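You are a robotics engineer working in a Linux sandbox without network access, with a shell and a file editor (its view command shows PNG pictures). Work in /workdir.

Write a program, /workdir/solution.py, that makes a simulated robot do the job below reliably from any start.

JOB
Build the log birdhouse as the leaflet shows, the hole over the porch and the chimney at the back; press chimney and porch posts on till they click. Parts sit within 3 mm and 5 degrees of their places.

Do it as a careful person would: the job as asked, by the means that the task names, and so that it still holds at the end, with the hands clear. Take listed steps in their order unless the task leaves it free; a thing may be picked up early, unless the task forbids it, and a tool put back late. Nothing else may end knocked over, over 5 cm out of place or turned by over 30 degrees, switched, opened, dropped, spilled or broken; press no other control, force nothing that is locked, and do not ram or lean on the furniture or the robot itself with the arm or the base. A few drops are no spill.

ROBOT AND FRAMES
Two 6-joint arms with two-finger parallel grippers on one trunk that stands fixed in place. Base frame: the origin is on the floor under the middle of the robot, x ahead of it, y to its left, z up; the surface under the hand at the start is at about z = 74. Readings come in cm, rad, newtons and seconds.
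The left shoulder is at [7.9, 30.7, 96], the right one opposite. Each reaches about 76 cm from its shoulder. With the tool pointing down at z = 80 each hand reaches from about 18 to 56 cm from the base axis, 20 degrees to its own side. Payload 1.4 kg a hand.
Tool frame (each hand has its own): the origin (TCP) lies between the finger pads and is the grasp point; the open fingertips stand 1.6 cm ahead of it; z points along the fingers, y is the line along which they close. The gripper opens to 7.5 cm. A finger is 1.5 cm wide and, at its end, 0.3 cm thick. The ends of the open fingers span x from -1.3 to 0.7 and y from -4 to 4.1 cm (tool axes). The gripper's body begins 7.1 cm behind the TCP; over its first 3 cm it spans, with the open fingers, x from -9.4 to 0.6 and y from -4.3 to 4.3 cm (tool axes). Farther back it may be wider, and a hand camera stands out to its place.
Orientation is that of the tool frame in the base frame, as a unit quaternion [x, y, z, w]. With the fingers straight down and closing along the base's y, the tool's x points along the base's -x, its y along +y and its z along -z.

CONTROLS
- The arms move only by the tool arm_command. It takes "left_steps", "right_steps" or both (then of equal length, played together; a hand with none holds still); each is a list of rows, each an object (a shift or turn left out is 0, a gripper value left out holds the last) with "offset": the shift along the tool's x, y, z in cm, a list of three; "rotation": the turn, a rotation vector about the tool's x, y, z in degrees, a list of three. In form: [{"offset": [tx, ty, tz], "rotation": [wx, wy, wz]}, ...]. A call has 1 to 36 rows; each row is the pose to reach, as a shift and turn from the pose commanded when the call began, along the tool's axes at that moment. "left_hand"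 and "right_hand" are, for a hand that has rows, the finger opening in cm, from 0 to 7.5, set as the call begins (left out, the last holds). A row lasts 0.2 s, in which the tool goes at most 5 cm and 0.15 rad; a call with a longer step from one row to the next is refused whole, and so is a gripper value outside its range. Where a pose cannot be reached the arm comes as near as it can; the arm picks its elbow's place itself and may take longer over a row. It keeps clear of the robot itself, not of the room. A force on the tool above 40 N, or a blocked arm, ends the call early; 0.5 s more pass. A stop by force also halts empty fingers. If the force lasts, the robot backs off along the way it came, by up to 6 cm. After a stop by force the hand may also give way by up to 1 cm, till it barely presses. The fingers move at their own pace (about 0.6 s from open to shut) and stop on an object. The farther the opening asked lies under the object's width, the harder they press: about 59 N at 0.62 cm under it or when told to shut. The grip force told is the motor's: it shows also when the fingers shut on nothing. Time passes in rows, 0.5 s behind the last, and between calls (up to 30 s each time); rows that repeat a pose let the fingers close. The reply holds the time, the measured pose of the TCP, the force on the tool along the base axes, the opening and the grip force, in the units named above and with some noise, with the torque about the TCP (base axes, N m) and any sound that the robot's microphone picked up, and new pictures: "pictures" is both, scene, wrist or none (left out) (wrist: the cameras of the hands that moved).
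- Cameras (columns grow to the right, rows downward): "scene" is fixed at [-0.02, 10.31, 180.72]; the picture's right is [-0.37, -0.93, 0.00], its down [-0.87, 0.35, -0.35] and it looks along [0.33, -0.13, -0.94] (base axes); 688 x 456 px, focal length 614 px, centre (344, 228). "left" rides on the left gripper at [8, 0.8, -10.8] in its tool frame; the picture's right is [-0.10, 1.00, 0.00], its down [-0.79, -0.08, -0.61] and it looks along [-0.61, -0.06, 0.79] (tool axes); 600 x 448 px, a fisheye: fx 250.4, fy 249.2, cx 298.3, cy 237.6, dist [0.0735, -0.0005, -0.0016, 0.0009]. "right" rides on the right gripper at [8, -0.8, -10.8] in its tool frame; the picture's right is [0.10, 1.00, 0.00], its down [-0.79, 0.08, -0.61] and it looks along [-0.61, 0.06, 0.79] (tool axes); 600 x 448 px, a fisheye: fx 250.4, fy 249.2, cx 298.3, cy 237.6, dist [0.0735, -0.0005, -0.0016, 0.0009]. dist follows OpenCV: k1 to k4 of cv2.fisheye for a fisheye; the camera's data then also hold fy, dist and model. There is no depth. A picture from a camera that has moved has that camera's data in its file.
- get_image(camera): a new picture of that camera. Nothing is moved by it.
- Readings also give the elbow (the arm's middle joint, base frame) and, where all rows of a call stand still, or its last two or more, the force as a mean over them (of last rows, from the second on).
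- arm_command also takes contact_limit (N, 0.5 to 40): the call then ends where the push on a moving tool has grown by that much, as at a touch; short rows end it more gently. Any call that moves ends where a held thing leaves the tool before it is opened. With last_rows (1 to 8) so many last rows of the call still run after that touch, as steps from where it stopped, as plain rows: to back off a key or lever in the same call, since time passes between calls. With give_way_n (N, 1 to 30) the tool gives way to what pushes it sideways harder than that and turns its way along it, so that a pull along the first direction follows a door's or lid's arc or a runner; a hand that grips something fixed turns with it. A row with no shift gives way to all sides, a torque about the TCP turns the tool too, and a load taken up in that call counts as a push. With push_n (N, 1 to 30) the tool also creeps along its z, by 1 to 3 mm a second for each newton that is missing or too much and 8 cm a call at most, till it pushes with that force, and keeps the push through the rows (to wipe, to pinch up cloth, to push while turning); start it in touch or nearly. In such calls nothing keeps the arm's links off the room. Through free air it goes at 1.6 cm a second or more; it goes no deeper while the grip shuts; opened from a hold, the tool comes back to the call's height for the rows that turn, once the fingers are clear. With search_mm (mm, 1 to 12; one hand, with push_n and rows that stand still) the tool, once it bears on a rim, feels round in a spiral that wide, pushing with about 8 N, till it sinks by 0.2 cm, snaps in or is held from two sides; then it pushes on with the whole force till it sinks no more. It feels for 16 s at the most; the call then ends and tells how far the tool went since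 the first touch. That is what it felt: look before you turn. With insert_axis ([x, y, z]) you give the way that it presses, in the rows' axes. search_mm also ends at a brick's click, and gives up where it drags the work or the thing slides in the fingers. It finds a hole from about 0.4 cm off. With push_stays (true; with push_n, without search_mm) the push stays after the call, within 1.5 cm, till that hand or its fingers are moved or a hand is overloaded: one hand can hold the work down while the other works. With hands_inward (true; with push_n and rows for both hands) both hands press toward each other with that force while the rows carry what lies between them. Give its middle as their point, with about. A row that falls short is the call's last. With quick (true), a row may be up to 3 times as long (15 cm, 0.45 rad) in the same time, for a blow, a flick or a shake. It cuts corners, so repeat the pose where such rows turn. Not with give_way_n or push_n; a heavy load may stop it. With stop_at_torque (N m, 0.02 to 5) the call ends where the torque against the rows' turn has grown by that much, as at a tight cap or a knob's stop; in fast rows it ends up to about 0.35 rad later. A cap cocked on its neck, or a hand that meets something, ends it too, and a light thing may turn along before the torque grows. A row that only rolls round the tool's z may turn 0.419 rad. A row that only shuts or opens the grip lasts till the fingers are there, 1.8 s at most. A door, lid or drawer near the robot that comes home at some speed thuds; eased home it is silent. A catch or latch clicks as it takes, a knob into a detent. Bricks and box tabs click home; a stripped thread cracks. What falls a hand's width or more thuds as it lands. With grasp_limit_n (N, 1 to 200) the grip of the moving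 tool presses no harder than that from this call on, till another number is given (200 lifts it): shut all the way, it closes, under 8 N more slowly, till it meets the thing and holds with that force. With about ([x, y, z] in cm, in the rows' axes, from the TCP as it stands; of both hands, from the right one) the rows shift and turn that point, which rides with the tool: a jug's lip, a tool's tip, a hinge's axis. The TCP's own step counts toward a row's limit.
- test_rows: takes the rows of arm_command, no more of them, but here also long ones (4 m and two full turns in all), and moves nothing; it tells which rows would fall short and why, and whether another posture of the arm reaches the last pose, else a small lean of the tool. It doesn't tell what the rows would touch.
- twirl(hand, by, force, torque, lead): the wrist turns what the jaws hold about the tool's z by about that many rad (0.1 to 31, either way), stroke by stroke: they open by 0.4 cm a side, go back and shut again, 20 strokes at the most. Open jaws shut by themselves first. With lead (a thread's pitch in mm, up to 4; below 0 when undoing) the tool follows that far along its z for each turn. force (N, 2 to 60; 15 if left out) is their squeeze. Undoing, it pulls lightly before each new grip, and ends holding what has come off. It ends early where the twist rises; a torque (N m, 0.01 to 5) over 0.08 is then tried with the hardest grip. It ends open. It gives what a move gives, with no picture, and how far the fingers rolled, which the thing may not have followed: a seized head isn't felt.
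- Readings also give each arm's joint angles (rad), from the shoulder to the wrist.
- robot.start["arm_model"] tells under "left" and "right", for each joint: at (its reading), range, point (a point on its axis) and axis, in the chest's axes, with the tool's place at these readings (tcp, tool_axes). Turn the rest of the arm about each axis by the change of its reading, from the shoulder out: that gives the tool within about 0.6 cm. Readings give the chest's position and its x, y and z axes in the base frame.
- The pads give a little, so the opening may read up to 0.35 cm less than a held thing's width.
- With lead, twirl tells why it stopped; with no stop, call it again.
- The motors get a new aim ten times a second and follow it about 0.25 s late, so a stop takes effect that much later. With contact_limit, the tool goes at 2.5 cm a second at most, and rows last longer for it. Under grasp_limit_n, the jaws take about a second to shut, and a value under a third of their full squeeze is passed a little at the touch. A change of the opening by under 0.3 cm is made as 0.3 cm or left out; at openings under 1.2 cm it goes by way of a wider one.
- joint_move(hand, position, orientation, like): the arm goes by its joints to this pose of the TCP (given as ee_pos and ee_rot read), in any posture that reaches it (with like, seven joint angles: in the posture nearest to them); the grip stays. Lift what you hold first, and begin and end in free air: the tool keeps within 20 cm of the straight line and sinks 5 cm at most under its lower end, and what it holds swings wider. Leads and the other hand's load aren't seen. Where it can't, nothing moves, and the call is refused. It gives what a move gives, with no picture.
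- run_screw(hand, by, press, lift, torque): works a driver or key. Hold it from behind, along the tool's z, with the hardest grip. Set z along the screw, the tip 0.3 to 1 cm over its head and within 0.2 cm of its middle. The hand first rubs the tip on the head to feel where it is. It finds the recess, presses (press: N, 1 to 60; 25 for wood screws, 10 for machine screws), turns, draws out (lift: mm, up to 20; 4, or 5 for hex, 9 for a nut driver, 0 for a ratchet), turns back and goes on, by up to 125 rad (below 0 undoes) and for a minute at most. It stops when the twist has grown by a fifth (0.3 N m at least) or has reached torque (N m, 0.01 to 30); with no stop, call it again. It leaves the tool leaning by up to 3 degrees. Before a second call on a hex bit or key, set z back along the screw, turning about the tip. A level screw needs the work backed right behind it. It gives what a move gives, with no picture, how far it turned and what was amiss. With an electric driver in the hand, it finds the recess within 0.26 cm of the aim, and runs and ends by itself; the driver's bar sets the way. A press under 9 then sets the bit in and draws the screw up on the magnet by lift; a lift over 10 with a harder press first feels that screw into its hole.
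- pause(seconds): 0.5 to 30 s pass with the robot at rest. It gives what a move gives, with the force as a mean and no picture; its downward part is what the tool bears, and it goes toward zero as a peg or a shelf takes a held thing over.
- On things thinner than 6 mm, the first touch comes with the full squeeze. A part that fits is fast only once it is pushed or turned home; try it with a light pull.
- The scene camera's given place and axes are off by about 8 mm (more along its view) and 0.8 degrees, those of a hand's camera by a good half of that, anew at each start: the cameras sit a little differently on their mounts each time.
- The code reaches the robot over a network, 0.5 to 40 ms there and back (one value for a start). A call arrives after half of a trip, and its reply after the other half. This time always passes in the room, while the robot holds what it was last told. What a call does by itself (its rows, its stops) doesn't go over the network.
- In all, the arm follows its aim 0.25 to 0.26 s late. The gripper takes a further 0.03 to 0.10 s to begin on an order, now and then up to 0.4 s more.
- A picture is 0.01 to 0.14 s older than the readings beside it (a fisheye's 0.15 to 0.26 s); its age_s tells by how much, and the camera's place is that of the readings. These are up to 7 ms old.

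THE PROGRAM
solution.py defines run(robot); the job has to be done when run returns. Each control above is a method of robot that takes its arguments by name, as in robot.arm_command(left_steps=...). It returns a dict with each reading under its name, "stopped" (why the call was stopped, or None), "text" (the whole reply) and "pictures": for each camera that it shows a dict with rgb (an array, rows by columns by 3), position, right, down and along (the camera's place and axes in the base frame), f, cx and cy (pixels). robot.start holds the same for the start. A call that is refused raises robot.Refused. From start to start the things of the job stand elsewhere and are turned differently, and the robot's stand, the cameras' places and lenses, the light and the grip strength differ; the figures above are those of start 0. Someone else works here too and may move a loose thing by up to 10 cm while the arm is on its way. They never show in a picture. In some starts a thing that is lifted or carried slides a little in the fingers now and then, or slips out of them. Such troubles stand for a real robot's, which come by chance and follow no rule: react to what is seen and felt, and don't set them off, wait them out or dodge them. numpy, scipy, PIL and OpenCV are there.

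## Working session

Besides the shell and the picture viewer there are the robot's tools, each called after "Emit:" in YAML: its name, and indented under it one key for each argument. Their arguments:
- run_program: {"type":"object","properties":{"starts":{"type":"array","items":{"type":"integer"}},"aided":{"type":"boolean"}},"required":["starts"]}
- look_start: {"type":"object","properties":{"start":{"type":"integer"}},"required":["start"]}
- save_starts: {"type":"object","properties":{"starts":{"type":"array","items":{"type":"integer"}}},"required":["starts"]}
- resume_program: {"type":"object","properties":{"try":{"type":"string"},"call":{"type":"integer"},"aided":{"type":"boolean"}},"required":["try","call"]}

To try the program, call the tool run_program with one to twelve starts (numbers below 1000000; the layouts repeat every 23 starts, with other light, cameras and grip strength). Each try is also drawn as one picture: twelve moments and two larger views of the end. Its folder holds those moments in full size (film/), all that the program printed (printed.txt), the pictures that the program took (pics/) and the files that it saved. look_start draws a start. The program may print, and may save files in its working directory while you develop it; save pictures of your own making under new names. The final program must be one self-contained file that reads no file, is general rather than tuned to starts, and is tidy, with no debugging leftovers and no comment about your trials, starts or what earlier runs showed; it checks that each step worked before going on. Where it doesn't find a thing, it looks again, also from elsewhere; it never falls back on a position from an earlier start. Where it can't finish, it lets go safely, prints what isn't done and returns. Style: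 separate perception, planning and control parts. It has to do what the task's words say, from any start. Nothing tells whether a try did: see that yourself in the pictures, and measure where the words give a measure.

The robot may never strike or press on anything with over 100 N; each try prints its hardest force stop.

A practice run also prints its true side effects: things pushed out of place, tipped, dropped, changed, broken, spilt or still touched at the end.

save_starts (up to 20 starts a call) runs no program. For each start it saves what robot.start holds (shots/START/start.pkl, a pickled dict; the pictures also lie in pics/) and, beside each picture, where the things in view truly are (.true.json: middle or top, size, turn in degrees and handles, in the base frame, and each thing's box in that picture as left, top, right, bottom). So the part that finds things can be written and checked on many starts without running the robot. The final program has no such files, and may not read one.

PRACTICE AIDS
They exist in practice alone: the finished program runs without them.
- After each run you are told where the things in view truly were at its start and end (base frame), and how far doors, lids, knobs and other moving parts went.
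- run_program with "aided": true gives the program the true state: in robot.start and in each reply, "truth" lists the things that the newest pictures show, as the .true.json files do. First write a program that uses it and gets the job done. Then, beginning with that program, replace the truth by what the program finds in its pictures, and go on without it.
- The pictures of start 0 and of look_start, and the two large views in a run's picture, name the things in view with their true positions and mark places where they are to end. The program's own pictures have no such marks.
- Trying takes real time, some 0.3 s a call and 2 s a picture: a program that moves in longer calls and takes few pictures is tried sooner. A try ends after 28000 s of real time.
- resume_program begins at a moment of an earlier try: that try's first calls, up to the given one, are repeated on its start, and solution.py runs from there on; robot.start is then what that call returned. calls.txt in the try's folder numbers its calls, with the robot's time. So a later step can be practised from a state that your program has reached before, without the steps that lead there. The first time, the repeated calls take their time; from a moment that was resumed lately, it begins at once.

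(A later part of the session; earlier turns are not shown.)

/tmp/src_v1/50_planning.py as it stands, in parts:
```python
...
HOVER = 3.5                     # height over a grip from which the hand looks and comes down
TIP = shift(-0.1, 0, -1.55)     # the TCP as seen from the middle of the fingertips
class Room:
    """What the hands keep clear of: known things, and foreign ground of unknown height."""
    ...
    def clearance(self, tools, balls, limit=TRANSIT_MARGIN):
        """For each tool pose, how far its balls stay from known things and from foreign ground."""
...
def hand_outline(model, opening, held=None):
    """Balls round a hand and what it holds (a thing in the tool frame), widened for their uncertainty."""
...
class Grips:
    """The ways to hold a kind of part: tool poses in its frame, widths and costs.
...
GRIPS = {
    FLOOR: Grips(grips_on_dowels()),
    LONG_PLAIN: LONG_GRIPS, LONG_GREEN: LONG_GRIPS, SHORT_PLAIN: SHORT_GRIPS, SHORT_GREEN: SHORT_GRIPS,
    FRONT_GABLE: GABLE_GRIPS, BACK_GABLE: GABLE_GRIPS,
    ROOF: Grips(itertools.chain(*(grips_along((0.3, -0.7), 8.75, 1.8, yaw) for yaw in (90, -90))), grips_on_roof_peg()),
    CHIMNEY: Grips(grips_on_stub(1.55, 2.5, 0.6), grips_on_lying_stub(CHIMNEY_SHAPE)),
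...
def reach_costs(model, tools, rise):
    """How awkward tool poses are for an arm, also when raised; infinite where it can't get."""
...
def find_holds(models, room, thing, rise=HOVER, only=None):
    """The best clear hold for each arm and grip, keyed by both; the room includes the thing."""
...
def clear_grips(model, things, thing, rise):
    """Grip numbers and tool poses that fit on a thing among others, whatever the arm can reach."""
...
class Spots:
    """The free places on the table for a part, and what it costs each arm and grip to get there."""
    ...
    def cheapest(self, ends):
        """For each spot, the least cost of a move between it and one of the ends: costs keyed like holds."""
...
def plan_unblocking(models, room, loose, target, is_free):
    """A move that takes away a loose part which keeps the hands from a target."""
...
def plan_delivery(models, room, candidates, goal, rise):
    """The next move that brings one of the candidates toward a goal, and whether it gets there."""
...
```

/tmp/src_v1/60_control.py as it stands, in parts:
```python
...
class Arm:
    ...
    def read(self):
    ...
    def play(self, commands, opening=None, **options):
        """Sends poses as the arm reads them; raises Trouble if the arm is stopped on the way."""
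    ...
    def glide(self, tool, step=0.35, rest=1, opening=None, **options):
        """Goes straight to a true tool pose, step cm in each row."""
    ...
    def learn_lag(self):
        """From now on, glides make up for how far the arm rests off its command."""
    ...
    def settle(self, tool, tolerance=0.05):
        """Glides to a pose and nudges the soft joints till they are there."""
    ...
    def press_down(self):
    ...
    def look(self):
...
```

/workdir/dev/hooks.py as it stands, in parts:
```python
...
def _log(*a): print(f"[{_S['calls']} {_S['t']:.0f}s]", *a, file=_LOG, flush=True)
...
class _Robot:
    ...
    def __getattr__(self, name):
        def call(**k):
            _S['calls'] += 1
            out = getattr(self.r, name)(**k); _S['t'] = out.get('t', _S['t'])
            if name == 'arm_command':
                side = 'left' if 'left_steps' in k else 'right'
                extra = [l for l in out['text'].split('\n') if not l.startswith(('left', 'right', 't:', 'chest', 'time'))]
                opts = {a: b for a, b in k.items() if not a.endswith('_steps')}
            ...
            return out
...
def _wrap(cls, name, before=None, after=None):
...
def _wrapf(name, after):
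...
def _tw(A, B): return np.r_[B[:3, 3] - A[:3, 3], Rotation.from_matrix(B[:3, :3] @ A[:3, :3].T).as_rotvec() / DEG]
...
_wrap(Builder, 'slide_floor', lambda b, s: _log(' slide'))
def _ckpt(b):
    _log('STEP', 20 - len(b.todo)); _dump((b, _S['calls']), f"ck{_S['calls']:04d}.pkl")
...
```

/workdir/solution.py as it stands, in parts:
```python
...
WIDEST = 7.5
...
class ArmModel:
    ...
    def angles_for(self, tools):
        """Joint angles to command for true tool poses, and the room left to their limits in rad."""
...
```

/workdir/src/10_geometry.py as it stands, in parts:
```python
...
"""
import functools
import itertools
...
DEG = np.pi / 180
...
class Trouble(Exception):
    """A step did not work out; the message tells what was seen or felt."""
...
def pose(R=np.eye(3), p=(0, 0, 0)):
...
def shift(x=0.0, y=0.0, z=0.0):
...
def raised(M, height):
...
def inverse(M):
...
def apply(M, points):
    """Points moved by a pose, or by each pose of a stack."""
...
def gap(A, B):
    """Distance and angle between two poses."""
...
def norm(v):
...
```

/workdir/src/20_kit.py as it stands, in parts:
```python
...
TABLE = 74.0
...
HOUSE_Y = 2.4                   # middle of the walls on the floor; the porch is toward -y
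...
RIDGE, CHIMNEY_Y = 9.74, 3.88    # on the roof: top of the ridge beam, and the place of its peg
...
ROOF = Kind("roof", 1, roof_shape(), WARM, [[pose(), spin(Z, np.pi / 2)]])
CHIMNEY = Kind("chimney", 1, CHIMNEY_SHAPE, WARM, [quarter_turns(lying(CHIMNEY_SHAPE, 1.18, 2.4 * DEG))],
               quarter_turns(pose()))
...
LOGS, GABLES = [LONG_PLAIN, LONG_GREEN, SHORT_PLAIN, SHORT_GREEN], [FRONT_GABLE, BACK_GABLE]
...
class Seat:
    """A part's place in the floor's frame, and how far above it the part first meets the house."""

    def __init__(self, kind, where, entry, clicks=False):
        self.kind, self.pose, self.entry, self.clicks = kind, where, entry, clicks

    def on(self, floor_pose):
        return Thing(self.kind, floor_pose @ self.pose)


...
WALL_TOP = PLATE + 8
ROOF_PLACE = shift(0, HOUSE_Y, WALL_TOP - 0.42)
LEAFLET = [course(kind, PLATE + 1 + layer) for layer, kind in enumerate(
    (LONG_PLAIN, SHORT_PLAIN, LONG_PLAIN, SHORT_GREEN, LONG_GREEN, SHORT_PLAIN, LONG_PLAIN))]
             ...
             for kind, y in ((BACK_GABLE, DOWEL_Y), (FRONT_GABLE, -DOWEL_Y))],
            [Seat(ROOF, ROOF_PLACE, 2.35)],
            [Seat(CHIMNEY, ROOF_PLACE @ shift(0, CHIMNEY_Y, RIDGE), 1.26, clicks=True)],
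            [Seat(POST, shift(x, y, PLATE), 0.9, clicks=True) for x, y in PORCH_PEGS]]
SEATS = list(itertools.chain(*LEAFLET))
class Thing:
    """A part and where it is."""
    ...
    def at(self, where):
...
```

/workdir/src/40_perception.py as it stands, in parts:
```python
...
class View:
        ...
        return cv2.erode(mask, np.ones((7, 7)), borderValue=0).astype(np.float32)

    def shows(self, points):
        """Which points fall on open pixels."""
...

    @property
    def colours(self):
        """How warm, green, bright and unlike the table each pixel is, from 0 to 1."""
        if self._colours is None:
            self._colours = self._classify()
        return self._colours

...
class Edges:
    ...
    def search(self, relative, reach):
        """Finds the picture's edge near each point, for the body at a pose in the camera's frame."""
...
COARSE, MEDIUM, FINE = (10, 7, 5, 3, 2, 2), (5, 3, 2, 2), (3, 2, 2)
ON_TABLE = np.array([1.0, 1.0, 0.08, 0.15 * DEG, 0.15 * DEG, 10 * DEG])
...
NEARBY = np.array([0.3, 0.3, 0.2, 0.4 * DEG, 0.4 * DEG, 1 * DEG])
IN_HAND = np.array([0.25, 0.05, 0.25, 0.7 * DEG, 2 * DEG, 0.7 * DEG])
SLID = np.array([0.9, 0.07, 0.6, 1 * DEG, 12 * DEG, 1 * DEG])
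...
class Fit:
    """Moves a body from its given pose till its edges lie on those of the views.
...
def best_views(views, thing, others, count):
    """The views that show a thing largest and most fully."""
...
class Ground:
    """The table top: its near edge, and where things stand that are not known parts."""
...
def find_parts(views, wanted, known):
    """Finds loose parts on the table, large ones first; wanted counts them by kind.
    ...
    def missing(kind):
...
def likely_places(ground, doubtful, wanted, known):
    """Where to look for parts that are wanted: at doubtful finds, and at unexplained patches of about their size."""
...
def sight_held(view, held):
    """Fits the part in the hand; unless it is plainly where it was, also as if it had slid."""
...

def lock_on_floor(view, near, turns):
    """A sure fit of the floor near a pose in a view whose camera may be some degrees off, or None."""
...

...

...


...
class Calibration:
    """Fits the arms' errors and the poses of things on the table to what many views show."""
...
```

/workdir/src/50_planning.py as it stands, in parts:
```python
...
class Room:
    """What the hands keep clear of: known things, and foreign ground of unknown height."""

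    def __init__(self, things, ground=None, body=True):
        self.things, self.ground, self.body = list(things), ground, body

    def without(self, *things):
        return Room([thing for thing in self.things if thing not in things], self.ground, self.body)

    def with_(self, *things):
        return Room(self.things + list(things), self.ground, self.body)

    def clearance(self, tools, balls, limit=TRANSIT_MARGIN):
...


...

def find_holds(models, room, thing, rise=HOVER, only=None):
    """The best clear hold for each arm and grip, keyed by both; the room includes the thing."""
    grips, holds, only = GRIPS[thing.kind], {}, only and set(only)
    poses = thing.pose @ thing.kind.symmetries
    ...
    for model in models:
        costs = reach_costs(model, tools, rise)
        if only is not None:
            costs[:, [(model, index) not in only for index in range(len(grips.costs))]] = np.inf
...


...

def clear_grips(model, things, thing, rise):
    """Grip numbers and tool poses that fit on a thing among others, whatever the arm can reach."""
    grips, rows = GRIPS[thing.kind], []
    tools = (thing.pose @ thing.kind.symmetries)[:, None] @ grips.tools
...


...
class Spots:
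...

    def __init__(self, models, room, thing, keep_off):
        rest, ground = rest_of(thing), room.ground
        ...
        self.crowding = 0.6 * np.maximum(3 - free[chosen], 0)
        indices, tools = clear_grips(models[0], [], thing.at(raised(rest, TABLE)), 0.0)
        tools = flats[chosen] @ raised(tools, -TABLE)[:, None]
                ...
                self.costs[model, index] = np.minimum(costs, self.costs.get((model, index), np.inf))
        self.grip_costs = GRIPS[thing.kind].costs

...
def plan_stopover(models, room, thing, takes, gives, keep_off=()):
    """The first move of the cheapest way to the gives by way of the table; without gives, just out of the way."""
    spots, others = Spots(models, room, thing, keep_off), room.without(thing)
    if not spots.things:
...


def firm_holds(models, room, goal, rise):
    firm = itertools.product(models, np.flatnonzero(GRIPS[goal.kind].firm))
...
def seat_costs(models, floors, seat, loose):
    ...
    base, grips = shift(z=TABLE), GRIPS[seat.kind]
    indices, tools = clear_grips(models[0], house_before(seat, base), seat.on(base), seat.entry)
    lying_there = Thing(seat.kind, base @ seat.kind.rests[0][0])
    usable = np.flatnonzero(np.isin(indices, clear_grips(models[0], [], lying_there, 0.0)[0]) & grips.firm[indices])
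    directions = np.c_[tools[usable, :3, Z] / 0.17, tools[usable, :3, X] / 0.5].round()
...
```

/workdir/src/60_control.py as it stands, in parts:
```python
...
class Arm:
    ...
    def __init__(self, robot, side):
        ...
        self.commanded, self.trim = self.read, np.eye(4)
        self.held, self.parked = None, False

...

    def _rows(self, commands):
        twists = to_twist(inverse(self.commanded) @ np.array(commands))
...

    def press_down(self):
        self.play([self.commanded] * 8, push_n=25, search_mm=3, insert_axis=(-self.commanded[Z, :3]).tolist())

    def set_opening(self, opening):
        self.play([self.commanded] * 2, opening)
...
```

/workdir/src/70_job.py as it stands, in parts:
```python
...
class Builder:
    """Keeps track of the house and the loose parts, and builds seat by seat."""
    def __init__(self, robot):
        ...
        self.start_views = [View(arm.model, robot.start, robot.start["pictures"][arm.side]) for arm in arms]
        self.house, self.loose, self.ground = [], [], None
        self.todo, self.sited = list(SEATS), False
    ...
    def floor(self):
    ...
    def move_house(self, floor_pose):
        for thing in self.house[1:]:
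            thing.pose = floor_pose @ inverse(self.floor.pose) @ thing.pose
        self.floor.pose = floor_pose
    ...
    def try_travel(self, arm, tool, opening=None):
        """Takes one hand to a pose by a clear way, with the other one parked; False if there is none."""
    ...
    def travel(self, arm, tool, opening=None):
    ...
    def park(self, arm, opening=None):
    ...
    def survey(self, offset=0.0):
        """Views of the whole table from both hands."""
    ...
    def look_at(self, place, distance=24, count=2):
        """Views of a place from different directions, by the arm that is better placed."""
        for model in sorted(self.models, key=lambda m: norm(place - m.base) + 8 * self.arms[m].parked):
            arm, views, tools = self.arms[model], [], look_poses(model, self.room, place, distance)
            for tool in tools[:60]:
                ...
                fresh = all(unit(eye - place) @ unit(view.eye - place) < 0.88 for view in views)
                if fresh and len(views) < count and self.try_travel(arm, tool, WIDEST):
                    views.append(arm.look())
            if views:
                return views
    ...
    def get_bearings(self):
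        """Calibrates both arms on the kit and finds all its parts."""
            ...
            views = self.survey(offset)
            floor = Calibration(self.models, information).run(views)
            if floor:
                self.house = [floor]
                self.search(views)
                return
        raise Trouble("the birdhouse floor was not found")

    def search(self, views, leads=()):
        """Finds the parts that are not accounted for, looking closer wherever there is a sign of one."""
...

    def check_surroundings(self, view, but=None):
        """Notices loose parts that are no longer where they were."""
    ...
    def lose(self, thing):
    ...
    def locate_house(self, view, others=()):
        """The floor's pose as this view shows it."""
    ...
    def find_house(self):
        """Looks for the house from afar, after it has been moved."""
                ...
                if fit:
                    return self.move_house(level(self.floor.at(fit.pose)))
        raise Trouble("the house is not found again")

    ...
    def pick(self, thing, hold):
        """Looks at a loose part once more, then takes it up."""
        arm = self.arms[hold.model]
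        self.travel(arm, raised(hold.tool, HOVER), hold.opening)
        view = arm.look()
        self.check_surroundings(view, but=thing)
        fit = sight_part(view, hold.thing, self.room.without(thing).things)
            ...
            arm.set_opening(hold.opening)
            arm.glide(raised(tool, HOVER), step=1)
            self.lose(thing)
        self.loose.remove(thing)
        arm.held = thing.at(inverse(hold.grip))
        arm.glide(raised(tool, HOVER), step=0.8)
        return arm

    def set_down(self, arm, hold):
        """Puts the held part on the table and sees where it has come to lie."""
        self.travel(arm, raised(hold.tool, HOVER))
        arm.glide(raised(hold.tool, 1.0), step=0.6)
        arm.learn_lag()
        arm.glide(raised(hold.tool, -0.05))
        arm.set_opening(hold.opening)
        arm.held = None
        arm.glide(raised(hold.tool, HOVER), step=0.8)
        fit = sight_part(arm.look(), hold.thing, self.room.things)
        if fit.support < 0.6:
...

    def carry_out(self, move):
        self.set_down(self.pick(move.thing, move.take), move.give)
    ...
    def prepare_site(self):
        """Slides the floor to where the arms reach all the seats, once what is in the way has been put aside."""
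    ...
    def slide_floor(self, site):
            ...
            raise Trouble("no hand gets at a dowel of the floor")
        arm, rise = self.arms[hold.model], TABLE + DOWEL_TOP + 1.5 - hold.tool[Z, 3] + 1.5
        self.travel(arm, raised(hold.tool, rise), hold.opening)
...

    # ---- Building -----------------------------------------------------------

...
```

```bash
cd /workdir; python3 - <<'EOF'
p='src/50_planning.py'; s=open(p).read()
s=s.replace('''    """What the hands keep clear of: known things, and foreign ground of unknown height."""

    def __init__(self, things, ground=None, body=True):
        self.things, self.ground, self.body = list(things), ground, body

    def without(self, *things):
        return Room([thing for thing in self.things if thing not in things], self.ground, self.body)

    def with_(self, *things):
        return Room(self.things + list(things), self.ground, self.body)
''','''    """What the hands keep clear of: known things, foreign ground of unknown height, and holds that failed."""

    def __init__(self, things, ground=None, failed=(), body=True):
        self.things, self.ground, self.failed, self.body = list(things), ground, failed, body

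    def without(self, *things):
        return Room([thing for thing in self.things if thing not in things], self.ground, self.failed, self.body)

    def with_(self, *things):
        return Room(self.things + list(things), self.ground, self.failed, self.body)

    def reluctance(self, model, tools):
        """Extra cost of tool poses that are much like those of failed holds."""
        costs = np.zeros(tools.shape[:-2])
        for hold in (hold for hold in self.failed if hold.model is model):
            near = norm(tools[..., :3, 3] - hold.tool[:3, 3]) < 2.5
            costs += 2.0 * near * ((tools[..., :3, :3] * hold.tool[:3, :3]).sum((-1, -2)) > 1 + 2 * np.cos(13 * DEG))
        return costs
''')
s=s.replace('''def find_holds(models, room, thing, rise=HOVER, only=None):
    """The best clear hold for each arm and grip, keyed by both; the room includes the thing."""
    grips, holds, only = GRIPS[thing.kind], {}, only and set(only)''','''def find_holds(models, room, thing, rise=HOVER, only=None, grips=None):
    """The best clear hold for each arm and grip, keyed by both; the room includes the thing."""
    grips, holds, only = grips or GRIPS[thing.kind], {}, only and set(only)''')
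s=s.replace("        costs = reach_costs(model, tools, rise)\n        if only","        costs = reach_costs(model, tools, rise) + room.reluctance(model, tools)\n        if only")
s=s.replace('''def clear_grips(model, things, thing, rise):
    """Grip numbers and tool poses that fit on a thing among others, whatever the arm can reach."""
    grips, rows = GRIPS[thing.kind], []''','''def clear_grips(model, things, thing, rise, grips):
    """Grip numbers and tool poses that fit on a thing among others, whatever the arm can reach."""
    rows = []''')
s=s.replace("def __init__(self, models, room, thing, keep_off):","def __init__(self, models, room, thing, keep_off, grips):")
s=s.replace("clear_grips(models[0], [], thing.at(raised(rest, TABLE)), 0.0)","clear_grips(models[0], [], thing.at(raised(rest, TABLE)), 0.0, grips)")
s=s.replace("self.grip_costs = GRIPS[thing.kind].costs","self.grip_costs = grips.costs")
s=s.replace("Spots(models, room, thing, keep_off), room","Spots(models, room, thing, keep_off, GRIPS[thing.kind]), room")
s=s.replace("seat.on(base), seat.entry)","seat.on(base), seat.entry, grips)").replace("clear_grips(models[0], [], lying_there, 0.0)[0]","clear_grips(models[0], [], lying_there, 0.0, grips)[0]")
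s=s.replace('''def firm_holds(models''','''def present_grip(held, width):
    return Grips([(inverse(TIP @ held.pose), width, 0.0)])


def hold_as_it_is(model, room, held, width, goal, rise):
    """The hold that puts the part in the hand at a goal without a new grip, or None."""
    return find_holds([model], room.with_(goal), goal, rise, grips=present_grip(held, width)).get((model, 0))


def plan_put_down(model, room, held, width, tool):
    """A hold that puts the part in the hand on a free spot not far off, or None."""
    spots = Spots([model], room, held.at(tool @ held.pose), (), present_grip(held, width))
    costs = spots.cheapest({(model, 0): 0.0}) + [0.03 * norm(spot.middle - tool[:3, 3]) for spot in spots.things]
    order = np.argsort(costs)[:min(np.isfinite(costs).sum(), 60)]
    holds = (hold_as_it_is(model, room, held, width, spots.things[index], HOVER) for index in order)
    return min(itertools.islice(filter(None, holds), 6), key=lambda hold: hold.cost, default=None)


def firm_holds(models''')
open(p,'w').write(s)

p='src/20_kit.py'; s=open(p).read()
s=s.replace('''    def __init__(self, kind, where, entry, clicks=False):
        self.kind, self.pose, self.entry, self.clicks = kind, where, entry, clicks

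    def on(self, floor_pose):
        return Thing(self.kind, floor_pose @ self.pose)
''','''    def __init__(self, kind, where, entry, clicks=False, bearer=None):
        self.kind, self.pose, self.entry, self.clicks, self.bearer = kind, where, entry, clicks, bearer

    def on(self, floor_pose):
        return Thing(self.kind, floor_pose @ self.pose)
''')
s=s.replace('''    """A part's place in the floor's frame, and how far above it the part first meets the house."""''','''    """A part's place in the floor's frame, and how far above it the part first meets the house.

    The bearer is the seat of the part whose peg it goes on, if that is not the floor.
    """''')
s=s.replace("ROOF_PLACE = shift(0, HOUSE_Y, WALL_TOP - 0.42)","ROOF_SEAT = Seat(ROOF, shift(0, HOUSE_Y, WALL_TOP - 0.42), 2.35)")
s=s.replace("[Seat(ROOF, ROOF_PLACE, 2.35)],","[ROOF_SEAT],").replace("Seat(CHIMNEY, ROOF_PLACE @ shift(0, CHIMNEY_Y, RIDGE), 1.26, clicks=True)","Seat(CHIMNEY, ROOF_SEAT.pose @ shift(0, CHIMNEY_Y, RIDGE), 1.26, clicks=True, bearer=ROOF_SEAT)")
open(p,'w').write(s)

p='src/40_perception.py'; s=open(p).read()
s=s.replace('''def lock_on_floor(''','''def sight_closely(view, thing, others):
    """The pose of one part of a body that has been fitted as a whole; its parts have a little play."""
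    fit = Fit([view], [thing], others, PLAY, FINE, frame=pose(p=thing.middle))
    return fit.pose if fit.support > 0.5 else thing.pose


def misfit(thing, goal):
    """How far a thing's farthest end is from where it should be, sideways and upward."""
    half = (thing.shape.high - thing.shape.low) / 2
    reach = half * (half == half.max())
    ends = thing.shape.middle + np.array([reach, -reach]) * 0.7
    offsets = apply(thing.pose, ends) - apply(goal, ends)
    return norm(offsets[:, :2]).max(), offsets[:, Z].max()


def lock_on_floor(''')
s=s.replace("IN_HAND = np","PLAY = np.array([0.07, 0.07, 0.04, 0.12 * DEG, 0.12 * DEG, 0.3 * DEG])\nIN_HAND = np")
open(p,'w').write(s)

p='src/60_control.py'; s=open(p).read()
s=s.replace("self.held, self.parked = None, False","self.held, self.grip_width, self.parked = None, 0.0, False")
s=s.replace('''    def _rows(self, commands):''','''    @property
    def grips_something(self):
        return self.opening > 0.5 * self.grip_width

    def _rows(self, commands):''')
s=s.replace('''    def press_down(self):
        self.play([self.commanded] * 8, push_n=25, search_mm=3, insert_axis=(-self.commanded[Z, :3]).tolist())
''','''    def press_down(self, force):
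        """Presses straight down, feeling for the peg if need be; tells whether a click was heard."""
        axis = (-self.commanded[Z, :3]).tolist()
        self.reply = self.robot.arm_command(**self._rows([self.commanded] * 8), push_n=force, search_mm=3,
                                            insert_axis=axis)
        self.commanded, self.trim = self.read, np.eye(4)
        return "click" in self.reply["text"]
''')
open(p,'w').write(s)
EOF
cat > /tmp/new_tail.py <<'EOF'
    # ---- Building -----------------------------------------------------------

    def open_seats(self):
        """The seats of the leaflet's first step that is not done."""
        return next(seats for seats in ([seat for seat in step if seat not in self.built] for step in LEAFLET) if seats)

    def fill(self, seats):
        """Makes the next move toward filling one of the seats."""
        for seat in seats:
            candidates = [thing for thing in self.loose if thing.kind is seat.kind]
            move, final = plan_delivery(self.models, self.room, candidates, seat.on(self.floor.pose), seat.entry + 2.2)
            if final:
                return self.insert(self.pick(move.thing, move.take), seat, move.give)
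            if move:
                return self.carry_out(move)
        self.make_way(seats[0])

    def make_way(self, seat):
        """Moves a loose part that keeps the hands from a seat or from its part; failing that, the house."""
        goal = seat.on(self.floor.pose)
        tests = [(goal, lambda room: firm_holds(self.models, room, goal, seat.entry + 2.2))]
        tests += [(thing, lambda room, thing=thing: find_holds(self.models, room, thing))
                  for thing in self.loose if thing.kind is seat.kind]
        for target, is_free in tests:
            move = None if is_free(self.room) else plan_unblocking(self.models, self.room, self.loose, target, is_free)
            if move:
                return self.carry_out(move)
        self.sited = False
        raise Trouble(f"there is no way to bring a {seat.kind.name} to its place")

    def hand_over(self, arm):
        """Goes on with a part that is still in the hand after a setback: to its seat, or else to the table."""
        self.see_held(arm, arm.look())
        for seat in (seat for seat in self.open_seats() if self.sited and seat.kind is arm.held.kind):
            hold = hold_as_it_is(arm.model, self.room, arm.held, arm.grip_width + 0.12, seat.on(self.floor.pose),
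                                 seat.entry + 2.2)
            if hold and not self.room.reluctance(arm.model, hold.tool):
                return self.insert(arm, seat, hold)
        self.put_down(arm)

    def take_aim(self, arm, seat, place):
        """Where the held part should go and where it is, from one picture of both the part and the house."""
        view = arm.look()
        part = self.see_held(arm, view)
        floor_pose = self.locate_house(view, [part])
        house = [thing.at(floor_pose @ inverse(self.floor.pose) @ thing.pose) for thing in self.house]
        bearer = house.pop(self.house.index(self.built.get(seat.bearer, self.floor)))
        return sight_closely(view, bearer, house + [part]) @ place, part

    def line_up(self, arm, seat, place, planned):
        """Brings the held part just over its dowels or peg; returns the tool pose that seats it."""
        tool = planned
        for height in (1.0, 0.6, 0.6, 0.6):
            tool, before = self.take_aim(arm, seat, place)[0] @ inverse(arm.held.pose), tool
            distance, angle = gap(tool, before)
            if height < 1 and distance < 0.25 and angle < 1.5 * DEG:
                break
            if distance > 0.8 or angle > 4 * DEG:
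                if not hold_as_it_is(arm.model, self.room, arm.held, arm.grip_width, seat.on(self.floor.pose), seat.entry):
                    raise Trouble(f"the {seat.kind.name} has slid too far in the hand")
                arm.glide(raised(tool, seat.entry + 1.6))
            arm.glide(raised(tool, seat.entry + height + 0.3))
            arm.learn_lag()
            arm.glide(raised(tool, seat.entry + height))
        arm.settle(raised(tool, seat.entry + 0.3))
        return tool

    def thread(self, arm, seat, place, tool):
        """Lowers the lined-up part to its seat, and looks on the way whether it has gone on at both ends."""
        height = max(seat.entry - 1.0, 0.0)
        arm.glide(raised(tool, height), step=0.2)
        goal, part = self.take_aim(arm, seat, place)
        aside, above = misfit(part, goal)
        if aside > 0.3 or above > height + 0.45:
            return False
        tool = pose(p=goal[:3, 3] - part.pose[:3, 3]) @ arm.tool
        arm.glide(raised(tool, -0.15), step=0.5)
        return arm.tool[Z, 3] < tool[Z, 3] + 0.45

    def press_on(self, arm, seat, place, tool):
        """Presses the lined-up part onto its peg till it clicks."""
        arm.glide(raised(tool, seat.entry - 0.4), step=0.2)
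        return arm.press_down(25)

    def insert(self, arm, seat, hold):
        """Puts the held part on its seat, lets go and checks that it sits."""
        self.attempt = hold
        bearer_pose = self.floor.pose @ seat.bearer.pose if seat.bearer else self.floor.pose
        place, tool = inverse(bearer_pose) @ hold.thing.pose, hold.tool
        self.travel(arm, raised(tool, seat.entry + 2.2))
        for _ in range(5):
            tool = self.line_up(arm, seat, place, tool)
            if (self.press_on if seat.clicks else self.thread)(arm, seat, place, tool):
                break
            arm.glide(raised(tool, seat.entry + 1.6))
        else:
            raise Trouble(f"the {seat.kind.name} does not go on")
        arm.set_opening(hold.opening)
        arm.held = None
        self.built[seat] = seat.on(self.floor.pose)
        arm.glide(raised(tool, seat.entry + 2.2), step=1.0)
        self.check_seat(arm.look(), seat)

    def check_seat(self, view, seat):
        """Makes sure that a part sits where it belongs."""
        part = self.built[seat]
        floor_pose = self.locate_house(view)
        house = [thing.at(floor_pose @ inverse(self.floor.pose) @ thing.pose) for thing in self.house if thing is not part]
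        fit = Fit([view], [seat.on(floor_pose)], house, PLAY * (2, 2, 4, 8, 8, 4), MEDIUM, restarts=6)
        aside, above = misfit(part.at(fit.pose), seat.on(floor_pose).pose)
        self.note(seat, fit, aside, above)
        if seat is ROOF_SEAT and fit.support > 0.5:
            part.pose = self.floor.pose @ inverse(floor_pose) @ fit.pose

    def note(self, *a):
        pass

    def step(self):
        """Does the one thing that is due."""
        self.attempt = None
        holder = next((arm for arm in self.arms.values() if arm.held), None)
        if self.house_moved:
            self.find_house()
        elif holder:
            self.hand_over(holder)
        elif self.leads:
            self.search([])
        elif any(self.missing[seat.kind] for seat in self.open_seats()):
            self.search_everywhere()
        elif not self.sited:
            self.prepare_site()
        else:
            self.fill(self.open_seats())

    def recover(self, trouble):
        """Gets the hands clear after a setback and notes what has to be looked into."""
        if isinstance(trouble, Lost):
            self.leads.append(trouble.place)
        elif isinstance(trouble, HouseMoved):
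            self.house_moved = True
        elif self.attempt and not isinstance(trouble, Changed):
            self.failed.append(self.attempt)
        for arm in self.arms.values():
            if not arm.parked:
                self.get_clear(arm)

    def get_clear(self, arm):
        """Lifts a hand straight up out of the work, and notices if it has lost its part."""
        arm.stand_still()
        if arm.held and not arm.grips_something:
            self.leads.append(np.r_[apply(arm.tool, arm.held.middle)[:2], TABLE + 1])
            arm.held = None
        elif not arm.held and arm.squeezes:
            arm.set_opening(arm.opening + 1.2)
        tools = raised(arm.tool, np.arange(0, 13.0))
        tools = tools[np.cumprod(arm.model.angles_for(tools)[1] > 0) > 0]
        if len(tools):
            clear = self.room.clearance(tools, hand_outline(arm.model, arm.opening, arm.held))[:, 0]
            arm.glide(tools[np.argmax(np.minimum(clear, 1.4) + 0.001 * np.minimum(tools[:, Z, 3], TABLE + 9))], step=0.6)

    def build(self):
        self.get_bearings()
        setbacks = 0
        while self.todo and setbacks < 8:
            try:
                left = len(self.todo)
                self.step()
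                setbacks *= len(self.todo) == left
            except Trouble as trouble:
                print(f"Setback: {trouble}.")
                setbacks += 1
                with contextlib.suppress(Trouble):
                    self.recover(trouble)

    def finish(self):
        """Puts down whatever a hand still holds and takes the hands away."""
        for arm in self.arms.values():
            if arm.held:
                with contextlib.suppress(Trouble):
                    self.put_down(arm)
            with contextlib.suppress(Trouble):
                self.park(arm)


def run(robot):
    builder = Builder(robot)
    try:
        builder.build()
    except Trouble as trouble:
        print(f"Stopped: {trouble}.")
    builder.finish()
    left = Counter(seat.kind.name for seat in builder.todo)
    print("Not in place: " + ", ".join(f"{count} x {name}" for name, count in left.items()) if left
          else "The birdhouse is built.")
EOF
python3 - <<'EOF'
p='/workdir/src/70_job.py'; s=open(p).read()
s=s[:s.index("    # ---- Building ----")]+open('/tmp/new_tail.py').read()
old=s[s.index("        self.house, self.loose, self.ground = [], [], None"):s.index("    @property\n    def missing(self):")]
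s=s.replace(old,'''        self.floor, self.built, self.loose, self.ground = None, {}, [], None
        self.sited, self.house_moved = False, False
        self.leads, self.failed, self.attempt = [], [], None

    @property
    def house(self):
        return [self.floor, *self.built.values()] if self.floor else []

    @property
    def room(self):
        return Room(self.house + self.loose, self.ground, self.failed)

    @property
    def todo(self):
        return [seat for seat in SEATS if seat not in self.built]

''')
s=s.replace("for thing in self.house[1:]:\n            thing.pose = floor_pose","for thing in self.built.values():\n            thing.pose = floor_pose")
s=s.replace('''            floor = Calibration(self.models, information).run(views)
            if floor:
                self.house = [floor]
                self.search(views)
                return
''','''            self.floor = Calibration(self.models, information).run(views)
            if self.floor:
                return self.search(views)
''')
s=s.replace("self.try_travel(arm, tool, WIDEST):\n                    views.append(arm.look())\n            if views","self.try_travel(arm, tool, None if arm.held else WIDEST):\n                    views.append(arm.look())\n            if views")
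s=s.replace("key=lambda m: norm(place - m.base) + 8 * self.arms[m].parked)","key=lambda m: norm(place - m.base) + 8 * self.arms[m].parked\n                            + 50 * bool(self.arms[m].held))")
old=s[s.index("    def search(self, views, leads=()):"):s.index("    def check_surroundings(")]
s=s.replace(old,'''    def search(self, views):
        """Finds the parts that are not accounted for, looking closer wherever there is a sign of one."""
        leads, self.leads, visited, first = self.leads, [], [], self.ground is None
        for _ in range(10):
            places = list(leads)
            if views:
                found, doubtful = find_parts(views, self.missing, self.room.things)
                self.loose += found
                ground = Ground(views, self.room.things)
                self.ground = ground if first else self.ground
                places += likely_places(ground, doubtful, self.missing, self.room.things) if self.missing else []
            places = [place for place in places if all(norm(place - other) > 7 for other in visited)]
            if not self.missing or not places:
                return
            visited.append(places[0])
            fresh = self.look_at(places[0], 28 if self.missing[ROOF] else 22)
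            self.forget_moved(fresh)
            views = views + fresh

    def search_everywhere(self):
        views = self.survey(np.random.default_rng(len(self.failed)).uniform(-2, 2))
        self.forget_moved(views)
        self.search(views)
        for seat in self.open_seats():
            if self.missing[seat.kind]:
                raise Trouble(f"a {seat.kind.name} is not found")

    def forget_moved(self, views):
        """Strikes the loose parts that the views do not show where they were."""
        for thing in list(self.loose):
            others = self.room.without(thing).things
            near = [view for view in best_views(views, thing, others, 2) if norm(view.eye - thing.middle) < 35]
            fit = Fit(near, [thing], others, ON_TABLE * (0.3, 0.3, 1, 1, 1, 0.3), restarts=6)
            if fit.count > 0.12 * len(thing.shape.points) and fit.support < 0.45:
                self.loose.remove(thing)

''')
s=s.replace('''                if fit:
                    return self.move_house(''','''                if fit:
                    self.house_moved = False
                    return self.move_house(''')
s=s.replace('''        arm = self.arms[hold.model]
        self.travel(arm, raised(hold.tool, HOVER), hold.opening)
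        view = arm.look()
        self.check_surroundings(view, but=thing)''','''        arm, self.attempt = self.arms[hold.model], hold
        self.travel(arm, raised(hold.tool, HOVER), hold.opening)
        view = arm.look()
        self.check_surroundings(view, but=thing)''')
s=s.replace('''            arm.glide(raised(tool, HOVER), step=1)
            self.lose(thing)
        self.loose.remove(thing)
        arm.held = thing.at(inverse(hold.grip))
''','''            arm.glide(raised(tool, HOVER), step=1)
            self.failed.append(hold)
            self.lose(thing)
        self.loose.remove(thing)
        arm.held, arm.grip_width = thing.at(inverse(hold.grip)), arm.opening
''')
s=s.replace('''    def set_down(self, arm, hold):
        """Puts the held part on the table and sees where it has come to lie."""
        self.travel(arm, raised(hold.tool, HOVER))
        arm.glide(raised(hold.tool, 1.0), step=0.6)
        arm.learn_lag()
        arm.glide(raised(hold.tool, -0.05))
        arm.set_opening(hold.opening)
        arm.held = None
        arm.glide(raised(hold.tool, HOVER), step=0.8)
''','''    def see_held(self, arm, view):
        """The part in the hand, where this view shows it."""
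        fit = sight_held(view, arm.held)
        if fit.support < 0.45:
            raise Trouble(f"the {arm.held.kind.name} is not seen in the hand")
        arm.held.pose = inverse(view.tool) @ fit.pose
        return arm.held.at(fit.pose)

    def set_down(self, arm, hold):
        """Puts the held part on the table and sees where it has come to lie."""
        self.attempt = hold
        self.travel(arm, raised(hold.tool, HOVER))
        view = arm.look()
        self.check_surroundings(view)
        tool = hold.tool
        if arm.held.kind in LOGS + GABLES and hold.width > 1.5:
            tool = hold.thing.pose @ inverse(self.see_held(arm, view).pose) @ view.tool
        arm.glide(raised(tool, 1.0), step=0.6)
        arm.learn_lag()
        arm.glide(raised(tool, -0.05))
        arm.set_opening(hold.opening)
        arm.held = None
        arm.glide(raised(tool, HOVER), step=0.8)
''')
s=s.replace('''    def carry_out(self, move):''','''    def put_down(self, arm):
        hold = plan_put_down(arm.model, self.room, arm.held, arm.grip_width + 0.12, arm.tool)
        if hold is None:
            raise Trouble(f"there is no place to put down the {arm.held.kind.name}")
        self.set_down(arm, hold)

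    def carry_out(self, move):''')
s=s.replace("        arm, rise = self.arms[hold.model], TABLE","        self.attempt = hold\n        arm, rise = self.arms[hold.model], TABLE")
open(p,'w').write(s)
p='/workdir/src/60_control.py'; s=open(p).read()
s=s.replace('''    def _rows(self, commands):''','''    @property
    def squeezes(self):
        return self.reply[self.side + "_grasp_force"] > 5

    def _rows(self, commands):''')
s=s.replace('''    def set_opening(''','''    def stand_still(self):
        """Takes the present pose as the command, so that the arm presses on nothing."""
        self.trim = np.eye(4)
        self.play([self.commanded] * 3)

    def set_opening(''')
open(p,'w').write(s)
p='/workdir/src/10_geometry.py'; s=open(p).read()
s=s.replace("import functools","import contextlib\nimport functools"); open(p,'w').write(s)
p='/workdir/dev/hooks.py'; s=open(p).read()
s=s.replace("def _ckpt(b):","""_wrap(Builder, 'note', lambda b, s, f, *a: _log(f'   SEAT {SEATS.index(s)} sup {f.support:.2f}/{f.count}', np.array(a), _tw(s.on(b.floor.pose).pose, f.pose)))
_wrapf('misfit', lambda r, t, *a: _log('   misfit', np.array(r)))
def _truth(b, tag):
    for t in _S['truth'].values(): _log(tag, t)
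def _ckpt(b):""")
s=s.replace("_S['t'] = out.get('t', _S['t'])","_S['t'] = out.get('t', _S['t'])\n            if name == 'get_image' and out.get('truth'): _S['truth'] = out['truth']; pickle.dump(out['truth'], open(f\"t{_S['calls']:04d}.pkl\", 'wb'))")
s=s.replace("""def _truth(b, tag):
    for t in _S['truth'].values(): _log(tag, t)
""","")
open(p,'w').write(s)
EOF
./build dev; python3 -m pyflakes solution.py 2>&1 | head; ./py dry.py 1
```

```text
python3.13: No module named pyflakes
1 [44. -2.] -72 [ 9.  0. 10.] clr slidel17 l1 l0 r0 r1 l1 l0 r0 r1 l1 l0 r0 r1 l1 l0 l1 l1 rr1 lr0 lr1 lr1
```

Emit:
run_program:
  starts: [1,2,3,4]
  aided: true

```text
start 1: the program ran to its end; ended at 1094 s after 739 calls; force stops 1, the hardest at 45 N; side effects: cabin roof is still touched; cabin chimney is still touched; picture: runs/019_start1/film.png
truly, at the start (base frame, cm): birdhouse floor middle [52.0, -2.3, 79.4], turned -96.0 degrees; long plain log middle [35.5, 0.8, 75.0], turned -108.0 degrees; long plain log middle [56.8, 11.8, 75.0], turned 0.0 degrees; short plain log middle [37.8, -16.3, 75.0], turned -10.0 degrees; short plain log middle [38.0, -21.5, 75.0], turned 0.0 degrees; long plain log middle [36.7, 11.1, 75.0], turned 1.0 degrees; long plain log middle [57.5, 15.5, 75.0], turned 0.0 degrees; short green log middle [38.5, -26.7, 75.0], turned -11.0 degrees; short green log middle [52.8, -37.9, 75.0], turned 2.0 degrees; long green log middle [38.2, 16.6, 75.0], turned 12.0 degrees; long green log middle [59.7, 29.3, 75.0], turned -8.0 degrees; short plain log middle [36.3, -32.2, 75.0], turned 7.0 degrees; short plain log middle [37.4, -39.5, 75.0], turned 28.0 degrees; long plain log middle [38.4, 23.7, 75.0], turned -6.0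 degrees; long plain log middle [57.1, 22.8, 75.0], turned 1.0 degrees; gable with a hole middle [41.7, 31.2, 77.7], turned -4.0 degrees
truly, at the end (base frame, cm): birdhouse floor middle [34.4, -29.2, 79.4], turned -94.0 degrees; long plain log middle [32.5, -29.0, 76.6], turned -94.0 degrees; long plain log middle [41.0, -29.6, 82.6], turned -94.0 degrees; short plain log middle [37.1, -23.9, 81.6], turned -3.0 degrees; short plain log middle [36.3, -34.8, 77.6], turned -4.0 degrees; long plain log middle [32.7, -29.2, 82.6], turned -94.0 degrees; long plain log middle [40.9, -29.6, 78.6], turned -94.0 degrees; short green log middle [37.1, -23.9, 79.6], turned -3.0 degrees; short green log middle [36.3, -34.9, 79.6], turned -4.0 degrees; long green log middle [32.6, -29.1, 80.6], turned -94.0 degrees; long green log middle [41.0, -29.6, 80.6], turned -94.0 degrees; short plain log middle [37.2, -23.9, 77.6], turned -4.0 degrees; short plain log middle [36.4, -34.9, 81.6], turned -3.0 degrees; long plain log middle [32.6, -29.1, 78.6], turned -94.0 degrees; long plain log middle [41.0, -29.6, 76.6], turned -95.0 degrees; gable with a hole middle [32.7, -29.2, 87.2], turned -94.0 degrees
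Setback: the house does not look as expected.
Setback: the house is not found again.
Setback: the house is not found again.
Setback: the house is not found again.
Setback: the house is not found again.
Setback: the house is not found again.
Setback: the house is not found again.
Setback: the house is not found again.
Not in place: 1 x chimney, 2 x porch post
todo 3 calls 739 cpu 136

start 2: the program ran to its end; ended at 2157 s after 1387 calls; force stops 0; side effects: none; picture: runs/019_start2/film.png
truly, at the start (base frame, cm): birdhouse floor middle [46.9, -12.0, 79.4], turned -89.0 degrees; long plain log middle [30.0, -0.3, 75.0], turned -91.0 degrees; long plain log middle [55.4, 0.8, 75.0], turned -6.0 degrees; short plain log middle [37.2, -24.9, 75.0], turned -177.0 degrees; short plain log middle [31.0, -29.2, 75.0], turned 2.0 degrees; long plain log middle [23.4, -0.6, 75.0], turned -91.0 degrees; long plain log middle [51.6, 6.0, 75.0], turned -1.0 degrees; short green log middle [33.5, -34.9, 75.0], turned 11.0 degrees; short green log middle [32.9, -53.3, 75.0], turned 14.0 degrees; long green log middle [31.8, 10.4, 75.0], turned 0.0 degrees; long green log middle [58.7, 17.2, 75.0], turned 8.0 degrees; short plain log middle [35.3, -41.4, 75.0], turned -12.0 degrees; short plain log middle [34.5, -47.7, 75.0], turned -1.0 degrees; long plain log middle [32.6, 14.6, 75.0], turned 2.0 degrees; long plain log middle [57.0, 11.1, 75.0], turned -11.0 degrees; gable with a hole middle [38.4, 20.4, 77.7], turned 5.0 degrees
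truly, at the end (base frame, cm): birdhouse floor middle [44.2, -10.7, 79.4], turned -82.0 degrees; long plain log middle [42.4, -11.0, 82.6], turned -82.0 degrees; short plain log middle [47.3, -15.9, 77.6], turned -173.0 degrees; short plain log middle [45.7, -4.9, 81.6], turned 8.0 degrees; long plain log middle [42.5, -10.9, 76.6], turned -82.0 degrees; long plain log middle [50.7, -9.9, 82.6], turned 98.0 degrees; short green log middle [47.3, -15.8, 79.6], turned 8.0 degrees; short green log middle [45.8, -5.0, 79.6], turned 8.0 degrees; long green log middle [50.7, -9.8, 80.6], turned 98.0 degrees; long green log middle [42.4, -11.0, 80.6], turned -83.0 degrees; short plain log middle [45.8, -5.0, 77.6], turned 7.0 degrees; short plain log middle [47.2, -15.8, 81.6], turned 8.0 degrees; long plain log middle [42.4, -10.9, 78.6], turned -83.0 degrees; gable with a hole middle [42.4, -11.0, 87.2], turned -82.0 degrees; plain gable middle [50.8, -9.9, 87.2], turned -82.0 degrees; birdhouse roof middle [52.5, -38.7, 79.6], turned -95.0 degrees
Setback: a long plain log is not where it was.
Setback: a roof is not found.
Setback: a roof is not found.
Setback: a roof is not found.
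Setback: a roof is not found.
Setback: a roof is not found.
Setback: a roof is not found.
Setback: a roof is not found.
Setback: a roof is not found.
Not in place: 1 x roof, 1 x chimney, 2 x porch post
todo 4 calls 1387 cpu 437

start 3: the program ran to its end; ended at 1521 s after 1046 calls; force stops 0; side effects: none; picture: runs/019_start3/film.png
truly, at the start (base frame, cm): birdhouse floor middle [50.9, -14.1, 79.4], turned -82.0 degrees; long plain log middle [27.9, -10.8, 75.0], turned 93.0 degrees; long plain log middle [54.9, -1.3, 75.0], turned 2.0 degrees; short plain log middle [33.5, -30.5, 75.0], turned 12.0 degrees; short plain log middle [48.3, -30.8, 75.0], turned -6.0 degrees; long plain log middle [31.8, 3.5, 75.0], turned 14.0 degrees; long plain log middle [55.3, 5.4, 75.0], turned -3.0 degrees; short green log middle [32.5, -36.6, 75.0], turned -11.0 degrees; short green log middle [32.1, -52.9, 75.0], turned -9.0 degrees; long green log middle [35.4, 10.1, 75.0], turned 0.0 degrees; long green log middle [52.6, 15.6, 75.0], turned -9.0 degrees; short plain log middle [33.0, -41.5, 75.0], turned 0.0 degrees; short plain log middle [29.2, -46.4, 75.0], turned 165.0 degrees; long plain log middle [32.9, 15.1, 75.0], turned 2.0 degrees; long plain log middle [55.2, 9.7, 75.0], turned 2.0 degrees; gable with a hole middle [31.7, 19.7, 77.7], turned 1.0 degrees
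truly, at the end (base frame, cm): birdhouse floor middle [44.2, -12.8, 79.4], turned -78.0 degrees; long plain log middle [50.6, -11.4, 79.3], turned 102.0 degrees; long plain log middle [54.9, -1.3, 75.0], turned 2.0 degrees; short plain log middle [45.3, -6.9, 78.3], turned 12.0 degrees; short plain log middle [47.7, -17.7, 77.7], turned 13.0 degrees; long plain log middle [42.4, -13.2, 76.6], turned 102.0 degrees; long plain log middle [50.7, 4.3, 75.0], turned 0.0 degrees; short green log middle [45.3, -7.0, 80.4], turned 12.0 degrees; short green log middle [47.7, -17.7, 79.8], turned 12.0 degrees; long green log middle [50.6, -11.5, 81.4], turned 103.0 degrees; long green log middle [27.3, -15.7, 75.0], turned -90.0 degrees; short plain log middle [50.9, -12.7, 76.9], turned 102.0 degrees; short plain log middle [34.6, -28.2, 75.0], turned 180.0 degrees; long plain log middle [32.9, 15.1, 75.0], turned 2.0 degrees; long plain log middle [42.4, -13.2, 78.8], turned -78.0 degrees; gable with a hole middle [31.7, 19.7, 77.7], turned 1.0 degrees
Setback: the short plain log does not go on.
Setback: the short plain log does not go on.
Setback: the right arm stopped: out of reach.
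Setback: the short plain log does not go on.
Setback: the short green log does not go on.
Setback: the short green log does not go on.
Setback: the house does not look as expected.
Setback: the house does not look as expected.
Setback: the house does not look as expected.
Setback: the house does not look as expected.
Setback: the house does not look as expected.
Setback: the house does not look as expected.
Setback: the house does not look as expected.
Setback: the house does not look as expected.
Not in place: 1 x long green log, 2 x short plain log, 2 x long plain log, 1 x plain gable, 1 x gable with a hole, 1 x roof, 1 x chimney, 2 x porch post
todo 11 calls 1046 cpu 149

start 4: the program ran to its end; ended at 1085 s after 718 calls; force stops 1, the hardest at 40 N; side effects: cabin roof on the floor; cabin chimney is still touched; picture: runs/019_start4/film.png
truly, at the start (base frame, cm): birdhouse floor middle [53.6, 2.3, 79.4], turned -101.0 degrees; long plain log middle [39.3, 15.7, 75.0], turned 5.0 degrees; long plain log middle [56.5, 15.4, 75.0], turned -3.0 degrees; short plain log middle [33.4, -0.9, 75.0], turned -82.0 degrees; short plain log middle [37.7, -14.5, 75.0], turned 17.0 degrees; long plain log middle [36.7, 20.1, 75.0], turned 1.0 degrees; long plain log middle [56.9, 20.6, 75.0], turned -2.0 degrees; short green log middle [37.1, -22.3, 75.0], turned 2.0 degrees; short green log middle [35.9, -39.7, 75.0], turned 15.0 degrees; long green log middle [39.7, 25.5, 75.0], turned 9.0 degrees; long green log middle [61.5, 29.4, 75.0], turned 3.0 degrees; short plain log middle [36.6, -26.8, 75.0], turned -5.0 degrees; short plain log middle [35.4, -32.6, 75.0], turned 0.0 degrees; long plain log middle [41.3, 31.8, 75.0],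 turned -5.0 degrees; long plain log middle [57.5, 25.5, 75.0], turned 0.0 degrees; gable with a hole middle [41.2, 36.5, 77.7], turned 4.0 degrees
truly, at the end (base frame, cm): birdhouse floor middle [34.3, -28.1, 79.4], turned -100.0 degrees; long plain log middle [32.5, -27.7, 78.6], turned -101.0 degrees; long plain log middle [40.7, -29.3, 78.6], turned -101.0 degrees; short plain log middle [37.6, -23.1, 77.6], turned -10.0 degrees; short plain log middle [35.6, -33.9, 77.6], turned -10.0 degrees; long plain log middle [40.9, -29.2, 82.6], turned -100.0 degrees; long plain log middle [32.5, -27.8, 76.6], turned -101.0 degrees; short green log middle [35.6, -34.0, 79.6], turned -10.0 degrees; short green log middle [37.6, -23.1, 79.6], turned -10.0 degrees; long green log middle [40.8, -29.2, 80.6], turned -100.0 degrees; long green log middle [32.5, -27.8, 80.6], turned -100.0 degrees; short plain log middle [35.7, -34.0, 81.6], turned -10.0 degrees; short plain log middle [37.6, -23.1, 81.6], turned -10.0 degrees; long plain log middle [32.6, -27.7, 82.6], turned -100.0 degrees; long plain log middle [40.8, -29.3, 76.6], turned -101.0 degrees; gable with a hole middle [32.5, -27.8, 87.2], turned -100.0 degrees
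Setback: the house does not look as expected.
Setback: the house does not look as expected.
Setback: the house does not look as expected.
Setback: the house is not found again.
Setback: the house is not found again.
Setback: the house is not found again.
Setback: the house is not found again.
Setback: the house is not found again.
Setback: the house is not found again.
Setback: the house is not found again.
Not in place: 1 x chimney, 2 x porch post
todo 3 calls 718 cpu 131
```

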